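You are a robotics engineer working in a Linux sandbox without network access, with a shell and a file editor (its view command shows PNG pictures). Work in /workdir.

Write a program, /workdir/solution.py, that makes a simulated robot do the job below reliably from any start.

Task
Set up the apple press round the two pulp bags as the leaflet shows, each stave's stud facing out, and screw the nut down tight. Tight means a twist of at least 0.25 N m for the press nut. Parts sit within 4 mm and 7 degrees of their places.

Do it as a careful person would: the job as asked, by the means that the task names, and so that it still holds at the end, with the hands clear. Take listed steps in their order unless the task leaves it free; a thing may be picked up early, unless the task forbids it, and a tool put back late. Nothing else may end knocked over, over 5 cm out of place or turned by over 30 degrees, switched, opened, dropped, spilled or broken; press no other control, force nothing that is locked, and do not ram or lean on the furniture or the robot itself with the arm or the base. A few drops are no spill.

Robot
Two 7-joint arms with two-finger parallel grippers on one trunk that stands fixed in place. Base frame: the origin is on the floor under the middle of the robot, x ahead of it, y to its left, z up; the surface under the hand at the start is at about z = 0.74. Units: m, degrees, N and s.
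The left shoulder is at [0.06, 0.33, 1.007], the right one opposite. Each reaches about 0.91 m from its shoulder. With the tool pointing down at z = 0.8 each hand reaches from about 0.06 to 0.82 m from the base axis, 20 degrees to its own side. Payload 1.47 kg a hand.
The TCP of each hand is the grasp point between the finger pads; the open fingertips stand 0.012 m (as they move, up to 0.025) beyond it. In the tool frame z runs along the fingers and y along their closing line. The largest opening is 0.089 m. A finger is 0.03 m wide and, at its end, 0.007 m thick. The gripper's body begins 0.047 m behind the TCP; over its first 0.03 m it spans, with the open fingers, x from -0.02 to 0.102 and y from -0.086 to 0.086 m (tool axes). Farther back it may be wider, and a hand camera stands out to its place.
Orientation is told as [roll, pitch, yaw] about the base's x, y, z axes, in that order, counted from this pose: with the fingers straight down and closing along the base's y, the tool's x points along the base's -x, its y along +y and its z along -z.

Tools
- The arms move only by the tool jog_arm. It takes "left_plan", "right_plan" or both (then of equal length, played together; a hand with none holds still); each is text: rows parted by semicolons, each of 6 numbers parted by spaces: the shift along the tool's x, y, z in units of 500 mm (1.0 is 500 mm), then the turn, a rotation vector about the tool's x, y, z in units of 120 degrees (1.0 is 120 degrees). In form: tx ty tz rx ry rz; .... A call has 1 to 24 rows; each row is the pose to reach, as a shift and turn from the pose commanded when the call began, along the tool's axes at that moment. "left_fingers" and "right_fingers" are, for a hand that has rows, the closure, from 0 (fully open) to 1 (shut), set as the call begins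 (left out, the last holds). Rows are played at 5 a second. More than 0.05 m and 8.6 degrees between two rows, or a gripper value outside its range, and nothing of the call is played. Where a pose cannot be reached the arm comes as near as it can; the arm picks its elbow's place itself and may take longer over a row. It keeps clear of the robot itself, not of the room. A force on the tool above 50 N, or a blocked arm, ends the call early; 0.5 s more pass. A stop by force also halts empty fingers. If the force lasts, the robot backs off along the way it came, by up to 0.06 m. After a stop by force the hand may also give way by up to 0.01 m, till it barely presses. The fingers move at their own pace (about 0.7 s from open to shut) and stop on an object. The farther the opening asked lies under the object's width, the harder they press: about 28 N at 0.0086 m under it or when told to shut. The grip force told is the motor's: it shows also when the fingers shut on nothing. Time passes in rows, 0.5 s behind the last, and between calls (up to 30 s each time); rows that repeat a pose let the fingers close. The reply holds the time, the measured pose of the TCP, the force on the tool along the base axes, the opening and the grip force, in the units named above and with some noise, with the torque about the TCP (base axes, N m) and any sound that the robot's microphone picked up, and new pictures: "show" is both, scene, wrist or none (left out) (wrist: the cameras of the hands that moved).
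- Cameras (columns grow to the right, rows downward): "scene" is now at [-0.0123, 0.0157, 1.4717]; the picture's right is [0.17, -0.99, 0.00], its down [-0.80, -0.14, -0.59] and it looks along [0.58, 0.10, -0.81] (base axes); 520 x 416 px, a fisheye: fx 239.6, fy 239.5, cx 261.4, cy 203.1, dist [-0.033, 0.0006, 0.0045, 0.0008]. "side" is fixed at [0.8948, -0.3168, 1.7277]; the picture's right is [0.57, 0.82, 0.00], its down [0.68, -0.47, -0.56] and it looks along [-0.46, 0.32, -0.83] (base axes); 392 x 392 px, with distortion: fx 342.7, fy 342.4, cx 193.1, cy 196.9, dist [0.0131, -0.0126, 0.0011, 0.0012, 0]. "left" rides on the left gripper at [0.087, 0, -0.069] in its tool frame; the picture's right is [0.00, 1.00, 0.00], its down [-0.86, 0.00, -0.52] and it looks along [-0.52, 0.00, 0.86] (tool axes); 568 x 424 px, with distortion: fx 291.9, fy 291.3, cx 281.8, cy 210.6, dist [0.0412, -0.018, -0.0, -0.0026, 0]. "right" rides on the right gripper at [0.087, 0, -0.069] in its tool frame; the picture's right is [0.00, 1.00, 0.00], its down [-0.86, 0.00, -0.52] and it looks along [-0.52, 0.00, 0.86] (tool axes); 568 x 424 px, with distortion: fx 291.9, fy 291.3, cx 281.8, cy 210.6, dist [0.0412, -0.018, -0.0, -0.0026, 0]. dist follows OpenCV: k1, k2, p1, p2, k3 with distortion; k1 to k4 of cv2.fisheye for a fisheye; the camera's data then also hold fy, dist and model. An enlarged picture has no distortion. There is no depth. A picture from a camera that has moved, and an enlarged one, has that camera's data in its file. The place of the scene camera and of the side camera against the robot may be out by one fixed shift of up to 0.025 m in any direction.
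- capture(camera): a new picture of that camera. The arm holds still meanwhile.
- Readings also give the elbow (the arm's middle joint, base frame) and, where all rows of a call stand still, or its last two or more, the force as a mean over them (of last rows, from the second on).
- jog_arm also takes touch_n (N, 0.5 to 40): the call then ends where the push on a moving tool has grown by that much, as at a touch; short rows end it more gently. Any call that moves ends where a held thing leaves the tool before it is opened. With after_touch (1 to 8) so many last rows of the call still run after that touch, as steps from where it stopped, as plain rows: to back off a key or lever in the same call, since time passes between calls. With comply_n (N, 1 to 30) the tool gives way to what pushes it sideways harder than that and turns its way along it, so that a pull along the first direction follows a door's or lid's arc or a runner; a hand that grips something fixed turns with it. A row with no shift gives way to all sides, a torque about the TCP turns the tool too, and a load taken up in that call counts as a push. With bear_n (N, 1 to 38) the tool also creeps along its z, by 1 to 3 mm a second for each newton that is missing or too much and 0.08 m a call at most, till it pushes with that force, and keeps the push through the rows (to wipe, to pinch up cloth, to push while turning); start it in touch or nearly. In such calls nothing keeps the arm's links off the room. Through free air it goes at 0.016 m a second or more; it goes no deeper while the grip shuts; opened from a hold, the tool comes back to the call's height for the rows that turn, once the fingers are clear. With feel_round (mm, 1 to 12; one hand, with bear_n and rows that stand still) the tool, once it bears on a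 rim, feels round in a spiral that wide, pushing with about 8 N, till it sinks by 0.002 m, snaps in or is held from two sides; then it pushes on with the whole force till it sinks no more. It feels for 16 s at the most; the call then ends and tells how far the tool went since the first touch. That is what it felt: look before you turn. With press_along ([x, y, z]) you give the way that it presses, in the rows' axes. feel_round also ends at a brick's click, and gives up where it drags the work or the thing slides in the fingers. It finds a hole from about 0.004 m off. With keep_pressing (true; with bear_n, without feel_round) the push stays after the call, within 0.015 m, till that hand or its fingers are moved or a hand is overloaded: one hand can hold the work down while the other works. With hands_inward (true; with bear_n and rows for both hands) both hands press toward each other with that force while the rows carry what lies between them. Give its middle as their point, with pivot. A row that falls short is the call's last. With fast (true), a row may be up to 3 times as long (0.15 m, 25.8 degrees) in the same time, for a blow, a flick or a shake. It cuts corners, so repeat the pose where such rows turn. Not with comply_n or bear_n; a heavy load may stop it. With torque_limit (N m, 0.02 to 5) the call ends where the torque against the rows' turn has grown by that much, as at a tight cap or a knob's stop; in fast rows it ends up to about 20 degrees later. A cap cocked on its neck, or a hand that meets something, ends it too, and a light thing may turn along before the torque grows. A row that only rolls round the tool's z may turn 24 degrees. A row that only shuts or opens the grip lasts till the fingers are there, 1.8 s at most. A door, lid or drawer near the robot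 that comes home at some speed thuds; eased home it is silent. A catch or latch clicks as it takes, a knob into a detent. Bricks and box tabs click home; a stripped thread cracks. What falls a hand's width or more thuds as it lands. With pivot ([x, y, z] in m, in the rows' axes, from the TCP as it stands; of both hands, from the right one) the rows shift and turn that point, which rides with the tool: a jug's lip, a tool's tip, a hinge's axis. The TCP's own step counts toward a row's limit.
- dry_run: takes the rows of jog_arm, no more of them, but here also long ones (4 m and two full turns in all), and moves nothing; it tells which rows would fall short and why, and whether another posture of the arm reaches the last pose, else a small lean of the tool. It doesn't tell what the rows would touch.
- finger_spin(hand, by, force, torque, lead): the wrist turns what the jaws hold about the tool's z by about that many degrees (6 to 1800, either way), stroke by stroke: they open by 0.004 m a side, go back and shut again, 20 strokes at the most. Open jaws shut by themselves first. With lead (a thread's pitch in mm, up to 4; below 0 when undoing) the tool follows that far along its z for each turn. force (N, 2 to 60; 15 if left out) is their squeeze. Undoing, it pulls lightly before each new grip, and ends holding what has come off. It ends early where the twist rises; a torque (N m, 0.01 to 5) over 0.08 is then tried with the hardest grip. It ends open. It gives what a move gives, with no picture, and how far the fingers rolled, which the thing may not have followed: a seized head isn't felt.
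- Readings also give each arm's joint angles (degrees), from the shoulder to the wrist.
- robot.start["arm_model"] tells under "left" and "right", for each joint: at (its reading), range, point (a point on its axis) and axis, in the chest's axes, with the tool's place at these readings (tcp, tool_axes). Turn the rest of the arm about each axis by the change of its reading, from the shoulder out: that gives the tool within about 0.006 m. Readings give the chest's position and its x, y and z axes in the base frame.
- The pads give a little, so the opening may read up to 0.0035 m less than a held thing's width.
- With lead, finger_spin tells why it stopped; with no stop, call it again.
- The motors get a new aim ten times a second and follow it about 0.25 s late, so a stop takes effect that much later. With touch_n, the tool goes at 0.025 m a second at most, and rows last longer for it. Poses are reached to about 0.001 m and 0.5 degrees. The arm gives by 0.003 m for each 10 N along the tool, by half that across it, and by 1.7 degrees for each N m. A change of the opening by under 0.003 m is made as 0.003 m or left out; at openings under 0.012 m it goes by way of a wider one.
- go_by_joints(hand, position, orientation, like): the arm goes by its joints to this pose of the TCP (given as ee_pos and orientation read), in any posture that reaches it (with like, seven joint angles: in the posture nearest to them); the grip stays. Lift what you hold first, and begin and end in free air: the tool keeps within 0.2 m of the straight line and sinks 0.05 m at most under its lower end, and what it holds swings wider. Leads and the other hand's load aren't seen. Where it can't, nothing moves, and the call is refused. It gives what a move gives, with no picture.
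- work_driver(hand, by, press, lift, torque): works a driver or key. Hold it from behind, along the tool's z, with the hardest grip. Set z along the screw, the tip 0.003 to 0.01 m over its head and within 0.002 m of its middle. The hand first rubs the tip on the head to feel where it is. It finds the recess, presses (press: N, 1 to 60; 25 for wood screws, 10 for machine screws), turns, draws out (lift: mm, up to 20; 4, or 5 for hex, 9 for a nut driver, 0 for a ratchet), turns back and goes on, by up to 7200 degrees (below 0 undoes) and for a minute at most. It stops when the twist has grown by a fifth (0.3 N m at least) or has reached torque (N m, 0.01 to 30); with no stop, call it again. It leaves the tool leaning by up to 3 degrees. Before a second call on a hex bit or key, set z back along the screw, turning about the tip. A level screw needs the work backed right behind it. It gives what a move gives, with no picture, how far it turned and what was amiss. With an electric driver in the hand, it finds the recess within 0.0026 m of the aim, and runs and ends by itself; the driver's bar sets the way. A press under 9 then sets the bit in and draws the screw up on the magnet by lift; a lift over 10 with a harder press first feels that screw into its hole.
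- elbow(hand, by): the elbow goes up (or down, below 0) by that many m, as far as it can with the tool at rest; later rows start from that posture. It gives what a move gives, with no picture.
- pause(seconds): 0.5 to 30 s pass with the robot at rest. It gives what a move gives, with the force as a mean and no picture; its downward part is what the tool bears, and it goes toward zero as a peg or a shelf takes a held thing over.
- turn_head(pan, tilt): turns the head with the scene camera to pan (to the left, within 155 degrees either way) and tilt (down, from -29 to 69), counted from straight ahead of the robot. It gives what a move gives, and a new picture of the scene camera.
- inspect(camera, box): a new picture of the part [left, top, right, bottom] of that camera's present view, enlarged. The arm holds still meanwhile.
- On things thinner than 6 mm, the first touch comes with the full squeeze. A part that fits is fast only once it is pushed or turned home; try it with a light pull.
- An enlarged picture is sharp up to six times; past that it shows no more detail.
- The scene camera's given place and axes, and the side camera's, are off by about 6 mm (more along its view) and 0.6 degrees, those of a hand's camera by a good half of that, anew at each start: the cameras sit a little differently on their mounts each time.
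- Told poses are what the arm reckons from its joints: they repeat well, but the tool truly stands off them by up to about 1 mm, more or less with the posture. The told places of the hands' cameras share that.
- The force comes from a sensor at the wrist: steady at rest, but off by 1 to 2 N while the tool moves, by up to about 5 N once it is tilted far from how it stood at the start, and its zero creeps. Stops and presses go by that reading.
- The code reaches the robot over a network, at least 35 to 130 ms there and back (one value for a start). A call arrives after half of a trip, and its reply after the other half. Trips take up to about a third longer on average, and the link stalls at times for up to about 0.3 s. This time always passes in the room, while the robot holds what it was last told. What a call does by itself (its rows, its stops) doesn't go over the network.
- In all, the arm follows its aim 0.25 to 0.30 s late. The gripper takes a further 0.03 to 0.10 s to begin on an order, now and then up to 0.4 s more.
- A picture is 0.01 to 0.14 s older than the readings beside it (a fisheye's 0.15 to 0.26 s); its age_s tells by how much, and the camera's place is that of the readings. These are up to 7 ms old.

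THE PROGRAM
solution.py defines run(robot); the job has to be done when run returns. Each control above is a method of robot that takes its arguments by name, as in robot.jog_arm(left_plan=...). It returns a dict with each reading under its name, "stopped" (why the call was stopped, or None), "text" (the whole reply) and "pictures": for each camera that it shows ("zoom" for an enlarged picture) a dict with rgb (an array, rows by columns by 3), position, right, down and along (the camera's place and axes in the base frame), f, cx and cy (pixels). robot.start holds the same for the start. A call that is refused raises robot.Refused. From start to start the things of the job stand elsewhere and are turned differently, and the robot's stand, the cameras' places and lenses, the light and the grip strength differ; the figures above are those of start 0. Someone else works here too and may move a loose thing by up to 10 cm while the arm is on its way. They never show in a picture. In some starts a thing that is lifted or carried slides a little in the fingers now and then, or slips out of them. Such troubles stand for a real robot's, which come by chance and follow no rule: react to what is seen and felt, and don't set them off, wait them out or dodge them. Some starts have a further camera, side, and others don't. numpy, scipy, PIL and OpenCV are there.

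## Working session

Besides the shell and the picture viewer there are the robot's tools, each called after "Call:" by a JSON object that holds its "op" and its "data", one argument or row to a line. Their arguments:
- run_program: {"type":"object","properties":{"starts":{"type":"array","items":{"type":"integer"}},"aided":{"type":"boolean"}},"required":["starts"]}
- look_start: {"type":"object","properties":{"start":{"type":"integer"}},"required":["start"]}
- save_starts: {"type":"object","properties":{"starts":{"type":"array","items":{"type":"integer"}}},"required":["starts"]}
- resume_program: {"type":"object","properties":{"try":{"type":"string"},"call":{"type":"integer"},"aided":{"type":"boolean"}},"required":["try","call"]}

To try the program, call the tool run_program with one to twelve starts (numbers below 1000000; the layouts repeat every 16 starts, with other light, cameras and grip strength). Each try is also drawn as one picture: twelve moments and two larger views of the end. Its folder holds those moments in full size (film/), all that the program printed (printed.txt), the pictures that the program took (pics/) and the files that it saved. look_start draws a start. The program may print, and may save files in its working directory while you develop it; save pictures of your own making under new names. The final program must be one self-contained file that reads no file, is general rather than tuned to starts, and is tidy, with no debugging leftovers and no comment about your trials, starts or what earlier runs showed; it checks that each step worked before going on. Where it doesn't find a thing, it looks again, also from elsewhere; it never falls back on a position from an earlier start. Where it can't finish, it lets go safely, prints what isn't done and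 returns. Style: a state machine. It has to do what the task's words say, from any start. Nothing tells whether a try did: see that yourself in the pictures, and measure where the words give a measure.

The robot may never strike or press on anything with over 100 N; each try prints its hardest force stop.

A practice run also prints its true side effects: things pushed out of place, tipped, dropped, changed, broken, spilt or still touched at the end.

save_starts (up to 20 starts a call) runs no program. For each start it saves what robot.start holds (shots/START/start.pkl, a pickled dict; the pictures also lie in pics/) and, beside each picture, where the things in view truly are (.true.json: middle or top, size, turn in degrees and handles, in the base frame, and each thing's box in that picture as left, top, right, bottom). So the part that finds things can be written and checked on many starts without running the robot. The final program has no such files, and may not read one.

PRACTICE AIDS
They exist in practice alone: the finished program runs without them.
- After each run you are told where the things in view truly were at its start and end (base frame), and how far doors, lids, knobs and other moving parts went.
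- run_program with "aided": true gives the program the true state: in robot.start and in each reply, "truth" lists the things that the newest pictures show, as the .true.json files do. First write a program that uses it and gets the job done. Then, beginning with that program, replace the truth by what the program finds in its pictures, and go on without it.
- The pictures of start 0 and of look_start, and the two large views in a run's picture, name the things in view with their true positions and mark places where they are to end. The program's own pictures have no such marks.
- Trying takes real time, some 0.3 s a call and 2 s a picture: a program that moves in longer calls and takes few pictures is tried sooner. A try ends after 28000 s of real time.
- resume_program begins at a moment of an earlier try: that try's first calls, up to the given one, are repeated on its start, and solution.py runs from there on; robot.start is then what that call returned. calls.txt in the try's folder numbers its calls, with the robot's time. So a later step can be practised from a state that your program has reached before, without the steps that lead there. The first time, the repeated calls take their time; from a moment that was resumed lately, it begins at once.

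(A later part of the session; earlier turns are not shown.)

```bash
cd /workdir && cat src/g_arms.py
```

```text
# ---------------------------------------------------------------- the arms

DOWN = pose(np.diag([-1.0, 1.0, -1.0]))
DETOURS = sorted(itertools.product((0, -0.1, -0.2, 0.1), (0, -0.12, 0.12), (0.0, 0.06, 0.14, 0.24)), key=np.linalg.norm)
SIDEWAYS = level(circle(1, 8), 0)
SLIDES = [shift(*by) @ turn(Y, angle) for angle in (0, 6, -6, 13, -13, 21, -21, 30, -30)
          for by in np.array([(0, 0, 0), (0, 0, 7), (7, 0, 0), (-7, 0, 0)]) * MM]
FREE, CRUISE = 25 * MM, TABLE + 0.09
EASY_REACH, FULL_REACH = 0.63, 0.645
GIVE = np.array([0, 0, 0.3 * MM, np.radians(1.7), np.radians(1.7), 0])


class NoWay(Setback):
    """An arm can't go where it is wanted, though it has touched nothing."""


class Chain:
    """An arm's kinematics, worked out for many postures at once (radians)."""

    STIFFNESS = np.array([0.1, 0.1, 1, 0, 0.3, 0, 0.05])

    def __init__(self, start, side):
        model = start['arm_model'][side]
        chest = pose(np.transpose(start['chest axes']), start['chest position'])
        self.tool = chest @ pose(np.transpose(model['tool_axes']), model['tcp'])
        self.at, (self.low, self.high) = np.radians(model['at']), np.radians(model['range']).T
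        self.points = np.vstack([place(chest, model['point']), self.tool[:3, 3]])
        self.axes = unit(np.array(model['axis']) @ chest[:3, :3].T)
        self.crosses = np.array([np.cross(np.eye(3), axis) for axis in self.axes])

    def forward(self, q):
        """The tool's poses, and a point on each joint's axis with that axis."""
        angle = (q - self.at)[..., None, None]
        turns = np.eye(3) + np.sin(angle) * self.crosses + (1 - np.cos(angle)) * (self.crosses @ self.crosses)
        tools = np.tile(shift(self.points[0]), (len(q), 1, 1))
        points, axes = np.empty((2, len(q), 7, 3))
        R, p = tools[:, :3, :3], tools[:, :3, 3]
        for j in range(7):
            points[:, j], axes[:, j] = p, R @ self.axes[j]
            R = R @ turns[:, j]
            p = p + R @ (self.points[j + 1] - self.points[j])
        tools[:, :3, :3], tools[:, :3, 3] = R @ self.tool[:3, :3], p
        return tools, points, axes

    def crowding(self, q):
        """How far each joint is inside the margin at its range's ends, with its sign."""
        return np.maximum(0, q - self.high + 0.45) - np.maximum(0, self.low + 0.45 - q)

    def strain(self, q):
        return (self.STIFFNESS * q ** 2 + 20 * self.crowding(q) ** 2).sum(-1)

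    def solve(self, goals, q, steps=30, reach=EASY_REACH):
        """Easy postures near q that reach the goals, and whether they do with the wrist within that reach."""
        for step in range(steps):
            tools, points, axes = self.forward(q)
            spin = Rotation.from_matrix(goals[:, :3, :3] @ tools[:, :3, :3].transpose(0, 2, 1)).as_rotvec()
            miss = np.hstack([goals[:, :3, 3] - tools[:, :3, 3], 0.3 * spin])
            rates = np.concatenate([np.cross(axes, tools[:, None, :3, 3] - points), 0.3 * axes], 2)
            late = step >= steps - 6
            ease = (0 if late else -0.3) * (self.STIFFNESS * q + 5 * self.crowding(q))
            square = rates.transpose(0, 2, 1) @ rates + (1e-5 if late else 1e-3) * np.eye(6)
            wanted = miss - np.einsum('nj,njk->nk', ease, rates)
            change = ease + (rates @ np.linalg.solve(square, wanted[..., None]))[..., 0]
            q = q + change / np.maximum(1, abs(change).max(1, keepdims=True) / 0.4)
            q = np.clip(q, self.low + 0.05, self.high - 0.05)
        span = np.linalg.norm(points[:, 5] - points[:, 1], axis=1)
        return q, (np.linalg.norm(miss, axis=1) < MM) & (span < reach)

    def postures(self, goals, near):
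        """For each goal the best posture and its cost, which is infinite where it is out of reach."""
        goals = np.array(goals).reshape(-1, 4, 4)
        wrist = goals[:, :3, 3] - 0.2 * goals[:, :3, 2] - self.points[0]
        seeds = np.tile([[0, 0, 0, 1.7, 0, 1.4, roll] for roll in (-2.0, 0, 2.0)] + [near], (len(goals), 1, 1))
        seeds[:, :3, 0] = self.axes[0, 2] * np.arctan2(wrist[:, 1:2], wrist[:, :1])
        q, reached = self.solve(np.repeat(goals, 4, 0), seeds.reshape(-1, 7))
        cost = np.where(reached, self.strain(q) + 0.15 * abs(q - near).max(1), np.inf).reshape(-1, 4)
        return q.reshape(-1, 4, 7)[np.arange(len(goals)), cost.argmin(1)], cost.min(1)

    def bones(self, q):
        """Points along the middle of the arm from the shoulder to the wrist."""
        points = self.forward(q)[1][:, [1, 3, 4, 6]]
        share = np.linspace(0, 1, 6)[:, None, None, None]
        return np.concatenate(points[:, :-1] * (1 - share) + points[:, 1:] * share, axis=1)


def line(start, goal, step=0.04, angle=7.5):
    """Poses in even steps on the straight way to the goal."""
    x = untwist(inverse(start) @ goal)
    count = int(max(np.linalg.norm(x[:3]) / step, np.degrees(np.linalg.norm(x[3:])) / angle)) + 1
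    return [start @ twist(x * k / count) for k in range(1, count + 1)]


def paced(poses, step=0.045, angle=8.0):
    """Rows along a path that start and end gently."""
    lengths = [max(d / step, a / angle) for d, a in map(apart, poses, poses[1:])]
    marks = np.concatenate([[0], np.cumsum(lengths)])
    rows, done, pace = [], 0.0, 0.0
    while done < marks[-1] - 1e-9:
        pace = min(1.0, pace + 0.4, max(0.08, 0.6 * (marks[-1] - done)))
        done = min(done + pace, marks[-1])
        k = min(np.searchsorted(marks, done) - 1, len(lengths) - 1)
        rows.append(poses[k] @ twist(untwist(inverse(poses[k]) @ poses[k + 1]) * (done - marks[k]) / lengths[k]))
    return rows + [poses[-1]]


def finely(poses, step=0.006):
    return [poses[0], *joined(*[line(a, b, step, 3) for a, b in zip(poses, poses[1:])])]


class Mover:
    """A gripper at some opening with what it carries, and the things that both have to keep off."""

    def __init__(self, opening, things, load=()):
        self.things, self.moving = things, [(gripper(whole_mm(opening)), np.eye(4)), *load]

    def room(self, tool, within, floor=TABLE):
        """The least room all round at a pose of the tool, up to `within`."""
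        for solids, hold in self.moving:
            T = tool @ hold
            within = gap(solids, T, self.things, min(within, place(T, solids.corners)[:, 2].min() - floor))
        return within

    def is_free(self, tool):
        """Whether a pose is in free air, where the arm may move fast and by its joints."""
        return self.room(tool, FREE, CRUISE) >= FREE

    def is_clear(self, path, margin, growth=0.2, floor=TABLE):
        """Whether a path keeps the margin, or gains on the room at its ends where that is less."""
        ends = [(T[:3, 3], self.room(T, margin, floor)) for T in (path[0], path[-1])]
        for k in sorted(range(len(path)), key=lambda k: (k % 4 != 1, k)):
            need = min(margin, *(room - MM + growth * np.linalg.norm(path[k][:3, 3] - at) for at, room in ends))
            if self.room(path[k], margin, floor) < need:
                return False
        return True

    def ways_out(self, T):
        """Ways from a pose into free air, the plainest first: straight up, or first some other way."""
        if self.is_free(T):
            yield [T]
        aslant = [unit(Z + aside * way) for aside in (0.35, 1, 8) for way in SIDEWAYS]
        for growth, ways in ((0.15, [Z, -T[:3, 2]]), (0, [Z, -T[:3, 2]]), (0.15, aslant), (0, aslant)):
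            for way in ways:
                if not self.is_clear([*finely([T, shift(way * 0.024) @ T], 0.004), T], 0.003, growth):
                    continue
                for distance in (0,) if way is Z else (0.03, 0.05, 0.08):
                    bend = shift(way * distance) @ T
                    out = next(filter(self.is_free, (raised(bend, h) for h in np.arange(0, 0.23, 0.015))), None)
                    if out is not None and self.is_clear(finely([T, bend, out]), 0.003, growth):
                        yield [T, out] if way is Z else [T, bend, out]
                        break


class Arm:
    """One arm with its gripper and camera. It plans its ways round what the bench knows of."""

    def __init__(self, robot, side, bench):
        self.robot, self.side, self.bench = robot, side, bench
        self.sign = 1 if side == 'left' else -1
        self.other = self.held = self.hold = self.width = None
        self.read(robot.start)
        self.chain, self.camera = Chain(robot.start, side), Camera(robot.start['pictures'][side], self.tool)
        self.home = self.camera.aimed((0.36, self.sign * 0.52, 1.17), (0.40, self.sign * 0.48, TABLE), 180)

    def read(self, reply):
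        def reading(name):
            return np.array(reply[f'{self.side}_{name}'], float)
        axes = Rotation.from_euler('xyz', reading('orientation'), degrees=True).as_matrix()
        self.tool = pose(axes, reading('ee_pos')) @ DOWN
        self.joints = np.radians(reading('joint angles'))
        self.opening, self.force, self.moment = float(reading('opening')), reading('contact_force'), reading('moment')
        if self.held:
            self.held.pose = self.tool @ self.hold

    def take(self, part, width):
        self.held, self.hold, self.width = part, inverse(self.tool) @ part.pose, width

    def grips(self, width):
        return width - 4.5 * MM < self.opening < width + 3.5 * MM

    def call(self, control, **arguments):
        try:
            reply = getattr(self.robot, control)(**arguments)
        except self.robot.Refused as refusal:
            raise NoWay(f'{control} was refused: {refusal}') from refusal
        self.read(reply)
        self.other.read(reply)
        for arm in (self, self.other):
            if arm.held and arm.opening < 4 * MM:
                lost, arm.held = arm.held, None
                self.bench.parts.remove(lost)
                raise Setback(f'the {lost.kind.name} left the {arm.side} hand')
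        return reply

    def play(self, rows, opening=None, **options):
        """Plays poses as rows; tells why they were stopped, if they were."""
        if opening is not None:
            options[f'{self.side}_fingers'] = float(np.clip(1 - opening / FULL_OPENING, 0, 1))
        base = self.tool
        for first in range(0, len(rows), 24):
            steps = [untwist(inverse(base) @ row) / np.repeat([0.5, np.radians(120)], 3)
                     for row in rows[first:first + 24]]
            options[f'{self.side}_plan'] = ';'.join(' '.join(f'{v:.6f}' for v in step) for step in steps)
            stopped = self.call('jog_arm', **options)['stopped']
            if stopped:
                return stopped
            base = rows[first + len(steps) - 1]
        return None

    def move(self, *goals, speed=0.2, **options):
        """Moves on straight lines through the goals, in free air."""
        if stopped := self.play(paced([self.tool, *goals], speed / 5), **options):
            raise Setback(f'the {self.side} arm was stopped ({stopped})')
        if apart(self.tool, goals[-1])[0] > 6 * MM:
            raise NoWay(f'the {self.side} arm fell short')

    def feel(self, goal, force, step=5 * MM, via=()):
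        """Moves slowly towards the goal; tells whether it touched something on the way."""
        legs = itertools.pairwise([self.tool, *via, goal])
        return bool(self.play(joined(*[line(a, b, step, 2) for a, b in legs]), touch_n=force))

    def fingers(self, opening):
        self.play([self.tool], opening)

    def picture(self, target=None, radius=None):
        """A picture of everything in sight, or an enlarged one of a ball round the target."""
        if target is None:
            taken = self.robot.capture(camera=self.side)['pictures'][self.side]
        else:
            window = self.camera.window(self.tool, target, radius)
            taken = self.robot.inspect(camera=self.side, box=window)['pictures']['zoom']
        return View(taken, self.camera, self.tool, self.opening)

    @property
    def body(self):
        return gripper(whole_mm(self.opening)), self.tool

    def mover(self, opening=None):
        things = self.bench.bodies(self.held) + [self.other.body]
        load = [(self.held.shape, self.hold)] if self.held else []
        return Mover(self.opening if opening is None else opening, things, load)

    def links_are_free(self, postures, other_posture=None):
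        """Whether the links keep off the things on the bench and, if its posture is given, the other arm."""
        bones = self.chain.bones(postures).reshape(-1, 3)
        if other_posture is not None:
            others = self.other.chain.bones(other_posture[None])[0]
            tools = self.chain.forward(postures)[0]
            hands = np.vstack([tools[:, :3, 3] - 0.08 * tools[:, :3, 2], bones])
            if np.linalg.norm(hands[:, None] - others, axis=2).min() < 0.15:
                return False
        return bones[:, 2].min() > TABLE + 0.09 and all(
            solids.nearest(place(inverse(T), bones), 0.08) >= 0.08
            for solids, T in self.bench.bodies(self.held, self.other.held))

    def trace(self, poses, posture, reach=FULL_REACH):
        """The posture in which the arm ends if it follows the poses from the given one; None if it can't."""
        for T in poses:
            (posture,), (reached,) = self.chain.solve(T[None], posture[None], 6, reach)
            if not reached:
                return None
        return posture

    def way_out(self, mover, T, posture, reach=EASY_REACH):
        """The first of a mover's ways out that the arm can follow, with its last posture."""
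        for way in itertools.islice(mover.ways_out(T), 24):
            if (last := self.trace(way[1:], posture, reach)) is not None:
                return way, last
        return None

    def can_swing(self, mover, first, last):
        postures = np.linspace(first, last, int(abs(last - first).max() / 0.05) + 2)
        path = self.chain.forward(postures)[0]
        ends = path[[0, -1], :3, 3]
        off_line = np.linalg.norm(path[:, :3, 3] - np.linspace(*ends, len(path)), axis=1).max()
        return (path[:, 2, 3].min() > ends[:, 2].min() - 0.045 and off_line < 0.19
                and self.links_are_free(postures, self.other.joints) and mover.is_clear(path, FREE - 2 * MM, 0, CRUISE))

    def route(self, goal, posture):
        """Legs to the goal: a pose each, with a posture where the arm is to go by its joints."""
        mover = self.mover()
        if mover.room(goal, MM) < MM or not self.links_are_free(posture[None], self.other.joints):
            return None
        if abs(posture - self.joints).max() < 0.3 and apart(self.tool, goal)[0] < 0.1:
            if mover.is_clear(finely([self.tool, goal]), 0.012):
                return [(goal, None)]
        leave, arrive = (self.way_out(mover, *end, FULL_REACH) for end in ((self.tool, self.joints), (goal, posture)))
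        if not leave or not arrive:
            return None
        vias = self.vias(mover, leave[1], arrive[1])
        if vias is None:
            return None
        way_out, way_in = ([(T, None) for T in way] for way in (leave[0][1:], arrive[0][-2::-1]))
        return [*way_out, *vias, (arrive[0][-1], arrive[1]), *way_in]

    def vias(self, mover, first, last):
        """Up to two poses, with their postures, by way of which the arm can swing between two postures."""
        if self.can_swing(mover, first, last):
            return []
        halfway = np.linspace(first, last, 9)[[4, 2, 6, 0, 8]]
        vias = np.array([shift(by) @ T for by in DETOURS for T in self.chain.forward(halfway)[0]])
        postures, reached = self.chain.solve(vias, np.tile(halfway, (len(DETOURS), 1)), 10)
        starts, ends = [], []
        for via in zip(vias[reached], postures[reached]):
            if mover.room(via[0], 0.04, CRUISE) >= 0.04:
                from_first, to_last = self.can_swing(mover, first, via[1]), self.can_swing(mover, via[1], last)
                if from_first and to_last:
                    return [via]
                starts += [via] if from_first else []
                ends += [via] if to_last else []
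        for one, two in itertools.product(starts[::len(starts) // 6 + 1], ends[::len(ends) // 6 + 1]):
            if self.can_swing(mover, one[1], two[1]):
                return [one, two]
        return None

    def swing(self, goal, posture):
        angles = Rotation.from_matrix((goal @ DOWN)[:3, :3]).as_euler('xyz', degrees=True)
        stopped = self.call('go_by_joints', hand=self.side, position=goal[:3, 3].tolist(),
                            orientation=angles.tolist(), like=np.degrees(posture).tolist())['stopped']
        if stopped:
            raise Setback(f'the {self.side} arm was stopped ({stopped})')

    def is_at(self, goal):
        distance, angle = apart(self.tool, goal)
        return distance < 2 * MM and angle < 1

    def follow(self, legs):
        for goal, posture in legs:
            if posture is not None:
                self.swing(goal, posture)
            elif not self.is_at(goal):
                self.move(goal, speed=0.12)

    def travel(self, goals, costs=0.0, postures=None):
        """Goes to the easiest of the goals that it can get to, and returns its index."""
        if postures is None:
            postures, strains = self.chain.postures(goals, self.joints)
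            costs = costs + strains
        costs = costs + np.zeros(len(goals))
        for k in np.argsort(costs)[:min(10, np.isfinite(costs).sum())]:
            with contextlib.suppress(NoWay):
                if postures[k] is not None and (legs := self.route(goals[k], postures[k])):
                    self.follow(legs)
                    return k
        raise NoWay(f'the {self.side} arm has no clear way')

    def leave(self):
        """Gets out into free air; by feel, upwards and towards the shoulder, where the known things leave no way."""
        with contextlib.suppress(NoWay):
            if found := self.way_out(self.mover(), self.tool, self.joints, FULL_REACH):
                self.follow([(T, None) for T in found[0]])
                return
        inwards = unit(self.chain.points[1] - self.tool[:3, 3])
        if self.feel(raised(self.tool, 0.05), 12) or self.feel(shift(0.05 * (inwards + Z)) @ self.tool, 12):
            raise Setback(f'the {self.side} hand is caught')

    def ease_in(self, way, opening):
        """Follows a way, by feel where the room gets scarce; tells how far short of its end it stopped."""
        mover, path = self.mover(opening), finely([self.tool, *way], 0.005)
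        near = next((k for k, T in enumerate(path) if mover.room(T, 0.012) < 0.012), len(path) - 1)
        if near > 6:
            self.move(*path[1:near], opening=opening)
        elif abs(self.opening - opening) > 3 * MM:
            self.fingers(opening)
        self.play(path[near * (near > 6):], touch_n=6)
        return apart(self.tool, way[-1])[0]

    def wrench(self, goal):
        """Makes a small move, and reads the force and the moment at rest."""
        self.play([goal] * 4)
        return np.concatenate([self.force, self.moment])

    def settle(self, seat, weight):
        """Lowers the load in small steps on to the very middle of its seat, letting it turn, till that bears it."""
        for _ in range(8):
            hanging = self.wrench(raised(seat, 2.5 * MM) @ inverse(self.hold))
            if np.linalg.norm((self.held.pose - seat)[:2, 3]) < 0.5 * MM:
                break
        unloaded = hanging + weight * np.concatenate([Z, np.cross(seat[:3, 3] - self.tool[:3, 3], Z)])
        step, touched = np.array([0, 0, -MM, 0, 0, 0]), False
        for _ in range(20):
            load = self.wrench(self.tool @ twist((step.reshape(2, 3) @ self.tool[:3, :3]).ravel())) - unloaded
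            note('    settle', (self.held.pose - seat)[:3, 3] / MM, load, _truth(self))
            touched = touched or load[2] > -0.8 * weight
            if self.held.pose[2, 3] < seat[2, 3] - 3 * MM:
                break
            if abs(load[2]) < 0.3 * weight and np.linalg.norm(load[3:5]) < 0.025 * weight:
                return True
            if touched:
                step = GIVE * load
        return False

    def grip(self, part, width):
        """Shuts the fingers on a part, which leaves the other hand if that has it."""
        opening = self.opening
        self.fingers(0)
        if not self.grips(width):
            self.fingers(opening)
            raise Setback(f'the {self.side} hand missed the {part.kind.name}')
        self.other.held = None
        self.take(part, width)

    def release(self, opening):
        self.held = None
        self.fingers(opening)

    def measure_load(self, *views):
        """Finds how the held part sits in the fingers, in which it may have slid or turned."""
        part, closing = self.held, abs(self.hold[1, :3])
        allowed = spread(*4 - 3.2 * closing, *1.5 + 7 * closing)
        blockers = self.bench.bodies(part) + [self.body] * (views[-1].camera is not self.camera)

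        def best(slides):
            return max((Fit(part.shape, self.tool @ slide @ self.hold, views, allowed, blockers=blockers, play=0.15)
                        for slide in slides), key=lambda fit: fit.quality)
        fit = best([np.eye(4)])
        if fit.quality < part.kind.sure + 0.1 and (slid := best(SLIDES)).quality > fit.quality + 0.12:
            fit = slid
        if fit.quality < part.kind.sure - 0.1:
            raise Setback(f'the {part.kind.name} cannot be made out in the {self.side} hand')
        part.pose = fit.pose
        self.take(part, self.width)

    @property
    def is_home(self):
        return apart(self.tool, self.home)[0] < 0.11

    def go_home(self):
        if not self.is_home:
            self.travel([self.home, raised(self.home, 0.08), shift(0.1, 0, 0) @ self.home], np.arange(3))

    def ready_to_look(self):
        self.other.go_home()
        if self.opening < FULL_OPENING - 3 * MM:
            self.leave()
            if self.mover(FULL_OPENING).room(self.tool, 5 * MM) < 5 * MM:
                self.go_home()
            self.fingers(FULL_OPENING)

    def aim(self, eye, target, yaw):
        """Brings the camera to a point, turned by about yaw; tells whether it could get there."""
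        asides = np.array([0, 30, -30, 60, -60, 120, -120, 180])
        try:
            self.travel([self.camera.aimed(eye, target, yaw + aside) for aside in asides], abs(asides) / 20)
        except NoWay:
            return False
        return True

    def look(self, target, sights, distance, costs=0.0):
        """Turns the camera to a target along any of the lines of sight, which point away from it."""
        eyes = [target + distance * unit(sight) for sight in sights]
        goals = [self.camera.aimed(eye, target, yaw) for eye in eyes for yaw in range(0, 360, 30)]
        mover = self.mover()
        blocked = [0 if mover.is_free(goal) else np.inf for goal in goals]
        return self.travel(goals, np.repeat(costs + np.zeros(len(sights)), 12) + blocked) // 12
```

```bash
cd /workdir && cat src/h_plans.py src/e_kinds.py
```

```text
# ---------------------------------------------------------------- planning

# Each plan names the arm and the part, and the pose and posture in which the tool is to act.
Pick = collections.namedtuple('Pick', 'arm part tool posture way opening grasp')
Drag = collections.namedtuple('Drag', 'arm part tool posture way opening by')
Placing = collections.namedtuple('Placing', 'arm part tool posture opening seat place')
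HandOver = collections.namedtuple('HandOver', 'arm part tool posture grasp taker_posture')

PASSING_SLACK, STAND_OFF = 7 * MM, 0.06
STROKE = [turn(Z, a) for a in range(0, 181, 20)]


def cheapest(options, work_out, enough=4):
    """The best cost and plan from options that each begin with what they cost at the least.

    `work_out` takes the rest of an option and gives what it adds to that cost with the plan, or None.
    """
    best = np.inf, None
    for cost, *option in sorted(options, key=lambda option: option[0]):
        if cost >= best[0] or not enough:
            break
        if found := work_out(*option):
            best, enough = min(best, (cost + found[0], found[1]), key=lambda pair: pair[0]), enough - 1
    return best


@contextlib.contextmanager
def supposing(part, T):
    """Takes a part to be elsewhere for a while."""
    before, part.pose = part.pose, T
    try:
        yield
    finally:
        part.pose = before


def points_down(tool, within):
    return -tool[2, 2] > np.cos(np.radians(within))


def finger_room(part, grasp, things):
    """The tool's pose and the opening with the most room for a grasp, and the cost of what they lack."""
    def room(short, slack):
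        tool = backed(part.pose @ grasp.pose, short)
        if place(tool, fingers(whole_mm(grasp.width)).corners)[:, 2].min() < TABLE + 0.8 * MM:
            return 0
        return min(Mover(grasp.width + 2 * by, things).room(tool, 4 * MM, 0) for by in (slack, 0))

    def work_out(short, slack):
        if (found := room(short, slack)) >= MM:
            return 0.25 * (4 - found / MM), (backed(part.pose @ grasp.pose, short), grasp.width + 2 * slack)
        return None
    slacks = part.kind.slack
    if room(grasp.short, slacks[-1]) < MM:
        return np.inf, None
    return cheapest([((0.08 * short + 0.2 * (slacks[0] - slack)) / MM, short, slack)
                     for short in np.unique(np.linspace(0, grasp.short, 4)) for slack in slacks], work_out)


def can_pass(tool, width, grasp):
    """Whether a hand can come to a grasp while the other holds the part at `tool`, and that one can then leave."""
    hands = [(raised(tool, 2), width + 2 * PASSING_SLACK), (raised(grasp.pose, 2), grasp.width + 2 * PASSING_SLACK)]
    return all(Mover(opening, [(gripper(whole_mm(other_opening)), U)]).room(backed(T, by), 0.007) >= 0.007
               for by in np.linspace(0, STAND_OFF, 4) for (T, opening), (U, other_opening) in (hands, hands[::-1]))


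class Planner:
    """Finds ways to take, pass and put down parts. Each method gives a cost and a plan, or infinity and None."""

    def __init__(self, bench, arms):
        self.bench, self.arms, self.failed = bench, arms, []

    def reaches(self, arm, tools):
        """For each pose of the tool a posture and its cost, which is higher where much the same has failed."""
        postures, costs = arm.chain.postures(tools, arm.joints)
        for T in self.failed:
            differences = abs(np.reshape(tools, (-1, 4, 4)) - T)
            costs += 1.5 * ((differences[:, :3, 3].max(1) < 0.012) & (differences[:, :3, :3].max((1, 2)) < 0.2))
        return zip(postures, costs)

    def approach(self, arm, part, grasp, posture):
        """Works out a pick by one grasp: the way in for the open hand, and a way out with the part."""
        things = self.bench.bodies(part)
        cost, found = finger_room(part, grasp, things)
        if not found or not arm.links_are_free(posture[None]):
            return None
        tool, opening = found
        way_in = arm.way_out(Mover(opening, things + [part.body]), tool, posture)
        load = [] if part.seat is not None else [(part.shape, inverse(tool) @ part.pose)]
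        way_out = way_in and arm.way_out(Mover(grasp.width, things, load), tool, posture)
        if not way_out:
            return None
        cost += 0.2 * (len(way_in[0]) > 2) + 0.8 * (len(way_out[0]) > 2)
        return cost, Pick(arm, part, tool, way_in[1], way_in[0][::-1], opening, grasp)

    def pick(self, parts, seats):
        """Taking one of the parts for one of the seats, or with no seats to lay it aside."""
        @functools.cache
        def seating_cost(arm, grasp):
            only = parts[0] if len(parts) == 1 else None
            return self.seating(arm, parts[0].kind, inverse(grasp.pose), grasp.width, seats, only)[0]

        def onward_cost(arm, part, grasp):
            if grasp in part.kind.setting and seating_cost(arm, grasp) < np.inf:
                return seating_cost(arm, grasp)
            if part.kind is STAVES:
                for taking in STAVE_TOPS:
                    if can_pass(grasp.pose, grasp.width, taking) and seating_cost(arm.other, taking) < np.inf:
                        return 1.2
                if any(can_pass(grasp.pose, grasp.width, taking) for taking in STAVE_BOTTOMS):
                    return 3
            return 8

        def work_out(arm, part, grasp, posture):
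            found = self.approach(arm, part, grasp, posture)
            return found and (found[0] + (onward_cost(arm, part, grasp) if seats else 0), found[1])
        ways = [(part, grasp) for part in parts for grasp in part.kind.grasps if points_down(part.pose @ grasp.pose, 60)]
        tools, options = [part.pose @ grasp.pose for part, grasp in ways], []
        for arm in self.arms if ways else ():
            for (part, grasp), tool, (posture, cost) in zip(ways, tools, self.reaches(arm, tools)):
                cost += grasp.cost + 1 + tool[2, 2] - 8 * (part.middle[2] - TABLE) - 0.3 * arm.other.is_home
                options.append((cost, arm, part, grasp, posture))
        return cheapest(options, work_out, 8)

    def seating(self, arm, kind, hold, width, seats, part):
        """Putting a part that an arm holds so into one of the seats."""
        things = self.bench.bodies(part)

        def work_out(seat, T, tool, posture):
            slacks = [(min(Mover(width + 2 * by, things).room(tool, 3 * MM) for by in (slack, 0)), slack)
                      for slack in (5 * MM, 4 * MM, 3 * MM)]
            room, slack = max(slacks, key=lambda pair: pair[0] + 0.4 * pair[1])
            path = [tool @ turned for turned in (STROKE if kind is NUTS else STROKE[:1])]
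            if room < MM or not arm.links_are_free(posture[None]) or arm.trace(path, posture) is None:
                return None
            over = tool @ hold @ shift(kind.entry) @ inverse(hold)
            way_in = arm.way_out(Mover(width, things, [(kind.shape, hold)]), over, posture)
            if not way_in or not arm.way_out(Mover(width + 2 * slack, things + [(kind.shape, tool @ hold)]), tool, posture):
                return None
            return 0.3 * (3 - room / MM), Placing(arm, part, tool, posture, width + 2 * slack, seat, T)
        strays = [stray.body for stray in self.bench.strays() if stray is not part]
        places = [(seat, T, raised(self.bench.press.pose @ T @ inverse(hold), kind.drop))
                  for seat in seats for T in kind.seats[seat] if gap(kind.shape, self.bench.press.pose @ T, strays, MM) > 0]
        places = [(seat, T, tool) for seat, T, tool in places if points_down(tool, 45)]
        found = self.reaches(arm, [tool for _, _, tool in places]) if places else ()
        return cheapest([(cost + 0.25 * seats.index(seat), seat, T, tool, posture)
                         for (seat, T, tool), (posture, cost) in zip(places, found)], work_out, 3)

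    def meeting_spots(self, arm):
        """Poses in the air beside the press for a part that has its top turned towards an arm."""
        middle = self.bench.press.pose[:3, 3]
        return [shift(middle + [-0.1, y, 0.21]) @ turn(Z, arm.sign * towards) @ turn(Y, lean) @ roll
                for y in (0.19, -0.19) for towards in (60, 90, 120) for lean in (0, 25, 50, 75) for roll in turns(30)]

    def hand_over(self, giver, seats):
        """Passing a stave so that the other hand has it by its top end or, failing that, by its bottom end."""
        part, taker, held_at = giver.held, giver.other, inverse(giver.hold)
        things = self.bench.bodies(part)
        tops = [(grasp.cost + self.seating(taker, STAVES, inverse(grasp.pose), grasp.width, seats, part)[0], grasp)
                for grasp in STAVE_TOPS if can_pass(held_at, giver.width, grasp)]
        takings = sorted([pair for pair in tops if pair[0] < np.inf], key=lambda pair: pair[0])[:6]
        end = np.eye(4) if takings else turn(X, 180)
        takings = takings or [(grasp.cost, grasp) for grasp in STAVE_BOTTOMS if can_pass(held_at, giver.width, grasp)][:8]
        if not takings:
            return np.inf, None
        spots = [T @ end for T in self.meeting_spots(taker)] + [part.pose]
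        gives = [(cost - 0.6 * giver.is_at(T @ held_at), T, posture)
                 for T, (posture, cost) in zip(spots, self.reaches(giver, [T @ held_at for T in spots]))]
        pairs = list(itertools.product(sorted(gives, key=lambda give: give[0])[:90], takings))
        takes = self.reaches(taker, [T @ grasp.pose for (_, T, _), (_, grasp) in pairs])

        def work_out(T, posture, grasp, taker_posture):
            for arm, tool, joints in ((giver, T @ held_at, posture), (taker, T @ grasp.pose, taker_posture)):
                if not all(Mover(0.05, things, [(STAVE, inverse(tool) @ T)]).is_free(backed(tool, by))
                           for by in (0, STAND_OFF)) or arm.trace([backed(tool, STAND_OFF)], joints) is None:
                    return None
            if giver.links_are_free(posture[None], taker_posture) and taker.links_are_free(taker_posture[None], posture):
                return 0, HandOver(giver, part, T @ held_at, posture, grasp, taker_posture)
            return None
        return cheapest([(give + taking + take, T, posture, grasp, taker_posture)
                         for ((give, T, posture), (taking, grasp)), (taker_posture, take) in zip(pairs, takes)], work_out)

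    def free_spots(self, part):
        """The roomiest spots on the bench among the things, each some way from the others."""
        spots = np.mgrid[-0.3:0.3:0.02, -0.6:0.6:0.02].reshape(2, -1).T + self.bench.press.pose[:2, 3]
        spots = spots[self.bench.spans(spots)]
        rooms = np.min([solids.distance(place(inverse(T), level(spots, TABLE + height)))
                        for solids, T in self.bench.bodies(part) for height in (0.005, 0.04)], 0)
        chosen = []
        for spot in spots[np.argsort(-rooms)]:
            if len(chosen) < 16 and all(np.linalg.norm(spot - other) > 0.05 for other in chosen):
                chosen.append(spot)
        return chosen

    def clearing(self, arm, seats):
        """Putting what an arm holds on a free spot from where it can go on to one of the seats."""
        part = arm.held
        things = self.bench.bodies(part)

        def work_out(T, tool, posture):
            opening = arm.width + 2 * part.kind.slack[0]
            room = Mover(opening, things, [(part.shape, arm.hold)]).room(tool, 0.03, 0)
            if room < 0.006 or Mover(opening, ()).room(tool, 0, TABLE - 0.006) < 0 or not arm.links_are_free(posture[None]):
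                return None
            with supposing(part, T):
                onward = min(self.pick([part], seats)[0], 12) if seats else 0
            return 60 * (0.03 - room) + onward, Placing(arm, part, tool, posture, opening, None, T)
        places = [on_table(*spot, yaw) @ Rest(part.shape, 1, 1, stance).pose for spot in self.free_spots(part)
                  for stance in part.kind.stances for yaw in range(0, 360, 30)]
        places = [T for T in places if points_down(T @ inverse(arm.hold), 55)]
        tools = [T @ inverse(arm.hold) for T in places]
        found = self.reaches(arm, tools) if tools else ()
        return cheapest([(cost + 1 + tool[2, 2], T, tool, posture)
                         for T, tool, (posture, cost) in zip(places, tools, found)], work_out, 8)

    def drag(self, parts, seats):
        """Drawing one of the parts, with shut fingers on its top, to where it can be taken."""
        def work_out(arm, part, tool, posture):
            things = self.bench.bodies(part)
            way_in = Mover(0, things).room(tool, 4 * MM, 0) >= 4 * MM and arm.way_out(Mover(0, things), tool, posture)
            if not way_in or not arm.links_are_free(posture[None]):
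                return None
            mover = Mover(0, things, [(part.shape, inverse(tool) @ part.pose)])

            def leads_on(by):
                if mover.is_clear([*finely([tool, shift(by) @ tool]), tool], 3 * MM, 0, 0):
                    with supposing(part, shift(by) @ part.pose):
                        cost = self.pick([part], seats)[0]
                    return cost < np.inf and (cost, Drag(arm, part, tool, way_in[1], way_in[0][::-1], 0, by))
                return None
            ways = [way * length for way in level(circle(1, 16, heading(tool)), 0) for length in (0.02, 0.035, 0.05)]
            best = cheapest([(10 * np.linalg.norm(by) - 40 * mover.room(shift(by) @ tool, 0.025, 0), by)
                             for by in ways if self.bench.spans((part.middle + by)[:2]) or by[:2] @ (
                                 self.bench.press.pose[:2, 3] - part.middle[:2]) > 0], leads_on, 2)
            return best[1] and best
        tops = [(part, grasp, next(T for T in (raised(part.pose @ grasp.pose, h) for h in np.arange(0, 0.2, 0.002))
                                   if Mover(0, [part.body]).room(T, MM, 0) >= MM))
                for part in parts for grasp in part.kind.grasps
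                if points_down(part.pose @ grasp.pose, 12) and np.ptp(place(part.pose, part.shape.corners)[:, 2]) < 0.045]
        return cheapest([(cost + grasp.cost, arm, part, tool, posture) for arm in (self.arms if tops else ())
                         for (part, grasp, tool), (posture, cost) in zip(tops, self.reaches(arm, [T for *_, T in tops]))],
                        work_out, 2)


# ---------------------------------------------------------------- the kinds of things

class Grasp:
    """A way to hold a part, from where the fingertips' middle goes (millimetres, in the part's frame).

    The fingers may stop short of that by up to `short`; `cost` tells how much other grasps are preferred.
    """

    def __init__(self, tip, closing, way, width, short, cost):
        self.width, self.short, self.cost = width * MM, short * MM, cost
        self.pose = frame(np.multiply(tip, MM), closing, way) @ shift(0, 0, -fingertip(self.width))


def grasps(tip, closing, way, width, lean=0, short=0, cost=0.0):
    """A grasp that leans about its closing line, with the hand either way round."""
    way = turn(closing, lean)[:3, :3] @ way
    return [Grasp(tip, side * closing, way, width, short, cost + abs(lean) / 60) for side in (1, -1)]


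def stave_grasps():
    """By the faces at the top end, as a stave is set in; the same at the bottom end; and all other ways."""
    setting, reverse = (
        joined(*[grasps((0, side * aside, end * (56 - depth)), X, -end * Z, 10, side * end * lean,
                        cost=abs(lean - 21) / 40)
                 for side in (1, -1) for lean, depth, aside in ((21, 18, 4), (28, 17, 6), (16, 16, 0), (36, 11, 6))])
        for end in (1, -1))
    for grasp in setting + reverse:
        seen_end_on = inverse(grasp.pose)[0, 3] < 0
        grasp.cost += 1.2 * seen_end_on
    flat = joined(*[grasps((face * (6.5 - abs(lean) / 5), 0, z), Y, face * X, 30, lean, 6, abs(z + 4) / 25)
                    for face in (1, -1) for z in (-4, 4, -12, 12, -22, 22, -34, 34, -46, 46)
                    for lean in (0, 14, -14, 28, -28) if abs(z) < 40 or face * lean * z <= 0])
    on_edge = joined(*[grasps((0, edge * 8, z), X, edge * Y, 10, lean, 6, 0.3)
                       for edge in (1, -1) for z in (-4, -22, -40) for lean in (0, 25, -25)])
    steep = joined(*[grasps((0, 0, z), Y, face * X, 30, lean, 0, 0.2 + abs(z + 8) / 25)
                     for face in (1, -1) for z in (-8, -24, -40, 30) for lean in (45, -45, 65, -65)])
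    return setting, reverse, flat + on_edge + steep


def bag_grasps():
    return joined(*[grasps((30, side * aside, 56), X, -Z, 38, -side * lean, cost=(aside - 24) / 10)
                    for side in (1, -1) for aside in (24, 26) for lean in (10, 22)])


def hoop_grasps():
    return joined(*[grasps((0, side * 91, 1.5 + abs(lean) / 4), X, -Z, 18, lean, 2)
                    for side in (1, -1) for lean in (0, 15, -15)])


def plate_grasps():
    return joined(*[grasps((x, 0, z), Y, -Z, 68, lean, cost=cost) for x, z, lean, cost in (
        (19, 27, 12, 0), (19, 30, 0, 0.3), (16, 30, 12, 0.4), (17, 31, 24, 0.4), (17, 33, -12, 0.8))])


def bridge_grasps():
    return joined(*[grasps((0, y, 7 + abs(lean) / 5), X, -Z, 40, lean, 6, abs(y) / 30)
                    for y in (0, 20, -20, 36, -36) for lean in (0, 20, -20)])


def washer_grasps():
    return joined(*[grasps((0, 0, 1.3), turn(Z, a)[:3, 0], -Z, 36, short=2) for a in range(0, 180, 20)])


def nut_grasps():
    return grasps((0, 0, 4), X, -Z, 30, short=6) + grasps((0, 0, 6), Y, -Z, 58, short=4, cost=1.0)


def turns(step, span=360):
    return [turn(Z, a) for a in range(0, span, step)]


class Kind:
    """What all parts of one kind have in common.

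    `rests` are the ways they may lie, `sure` is the quality of a fit that leaves no doubt, and
    `lookalikes` are small changes of pose that a fit may have missed. `seats` lists their places on the
    press, each in all its turns. A part is lined up at `entry` from its seat, in its own frame, and then
    goes straight down, held by one of the `setting` grasps. `slack` is the room to leave at each open
    finger, and `stances` are the ways to put a part down. A part that stops less than `leeway` over its
    seat slips in by itself, and the fingers need no room for the last `drop` of the way.
    """

    def __init__(self, name, shape, count, colour, rests, sure=0.6, lookalikes=(), seats=(), entry=(0, 0, 0),
                 setting=(), other=(), slack=(4.5, 3, 2), stances=(np.eye(4),), leeway=4, drop=0):
        self.name, self.shape, self.count, self.colour, self.rests = name, shape, count, colour, rests
        self.sure, self.lookalikes, self.seats, self.entry = sure, lookalikes, seats, np.multiply(entry, MM)
        self.setting, self.grasps, self.slack = setting, [*setting, *other], np.multiply(slack, MM)
        self.stances, self.leeway, self.drop = stances, leeway * MM, drop * MM


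def seats_at(height, *groups):
    return [[raised(T, height * MM) for T in group] for group in groups]


STAVE_RESTS = [Rest(BOARD, 180, 7.5, turn(Y, 90), height * MM) for height in (3, 16)] + [
    Rest(BOARD, 360, 7.5 if slope < 40 else 15, turn(Y, 90 - slope), 2 * MM) for slope in (10, 20, 32, 48, 70)] + [
    Rest(BOARD, 180, 15), Rest(BOARD, 180, 7.5, turn(X, 90))]
STAVE_TWINS = [np.eye(4), turn(X, 180), turn(Y, 180), turn(Z, 180)]
STAVE_TOPS, STAVE_BOTTOMS, STAVE_SIDES = stave_grasps()
HALVES = [turn(Z, 90)], [turn(Z, -90)]

BASES = Kind('press base', PRESS, 1, RED, (), lookalikes=turns(6, 36))
LEAFLETS = Kind('leaflet', LEAFLET, 1, WHITE, [Rest(LEAFLET, 90, 2, before=30 * MM)], 0.4,
                [shift(0, y * MM, 0) for y in (-30, -15, 15, 30)])
RACKS = Kind('rack', RACK, 2, PALE + 0.6 * WOOD, [Rest(RACK, 180, 4, above=20 * MM)],
             lookalikes=[shift(0, y * MM, 0) for y in (-48, -20, -10, 10, 20, 48)]
             + [shift(x * MM, 0, 0) for x in (-16, -8, 8, 16)])
TRAYS = Kind('tray', TRAY, 1, WHITE, [Rest(TRAY, 180, 6, above=6 * MM)], 0.5,
             [turn(Z, 90)] + [shift(*by * MM, 0) for by in circle(10, 6)])
BAGS = Kind('bag', BAG, 2, PALE + 0.8 * WOOD, [Rest(BAG, 360, 8, height=2 * MM, above=68 * MM)], 0.5,
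            [shift(x * MM, 0, 0) @ T for x in (-8, 8) for T in turns(360)] + [shift(0.058, 0, 0) @ turn(Z, 180)],
            seats_at(36, *HALVES), (12, 0, 26), bag_grasps(), slack=(6, 4))
STAVES = Kind('stave', STAVE, 10, WOOD, STAVE_RESTS, 0.62,
              [shift(0, 0, z * MM) for z in (-18, -9, 9, 18)] + [shift(x * MM, 0, 0) for x in (-9, 9)]
              + [turn(Z, a) for a in (-25, 25, 90)],
              seats_at(92, *[[turn(Z, a) @ shift(SOCKET_RADIUS, 0, 0)] for a in SOCKET_ANGLES]), (22, 0, 28),
              STAVE_TOPS, STAVE_BOTTOMS + STAVE_SIDES, stances=[turn(Y, a) for a in range(0, 360, 90)], leeway=11)
HOOPS = Kind('hoop', HOOP, 1, GREY, [Rest(HOOP, 180, 6)], 0.55, turns(10, 180), seats_at(123, turns(180)),
             (0, 0, 45), hoop_grasps())
PLATES = Kind('half plate', PLATE, 2, WOOD, [Rest(PLATE, 360, 10)], 0.6, [shift(0.06, 0, 0) @ turn(Z, 180)],
              seats_at(116, *HALVES), (14, 0, 42), plate_grasps())
BRIDGES = Kind('bridge', BRIDGE, 1, PALE + 0.5 * WOOD, [Rest(BRIDGE, 180, 7.5)], 0.6, (),
               seats_at(158, turns(180)), (0, 0, 62), bridge_grasps())
WASHERS = Kind('washer', WASHER, 1, WHITE, [Rest(WASHER, 1, 1)], 0.55, (), seats_at(182, turns(30)),
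               (0, 0, 38), washer_grasps(), leeway=13, drop=6)
NUTS = Kind('nut', NUT, 1, RED, [Rest(NUT, 180, 12)], 0.55, turns(30, 180), seats_at(203, turns(30)),
            (0, 0, 17), nut_grasps())
KINDS = BASES, LEAFLETS, RACKS, BAGS, TRAYS, BRIDGES, HOOPS, WASHERS, NUTS, PLATES, STAVES

# The leaflet's steps: a kind of part, and the seats to fill with it.
STEPS = [(BAGS, (0, 1)), (STAVES, range(5)), (STAVES, range(5, 10)), (HOOPS, (0,)), (PLATES, (0, 1)),
         (BRIDGES, (0,)), (WASHERS, (0,)), (NUTS, (0,))]
```

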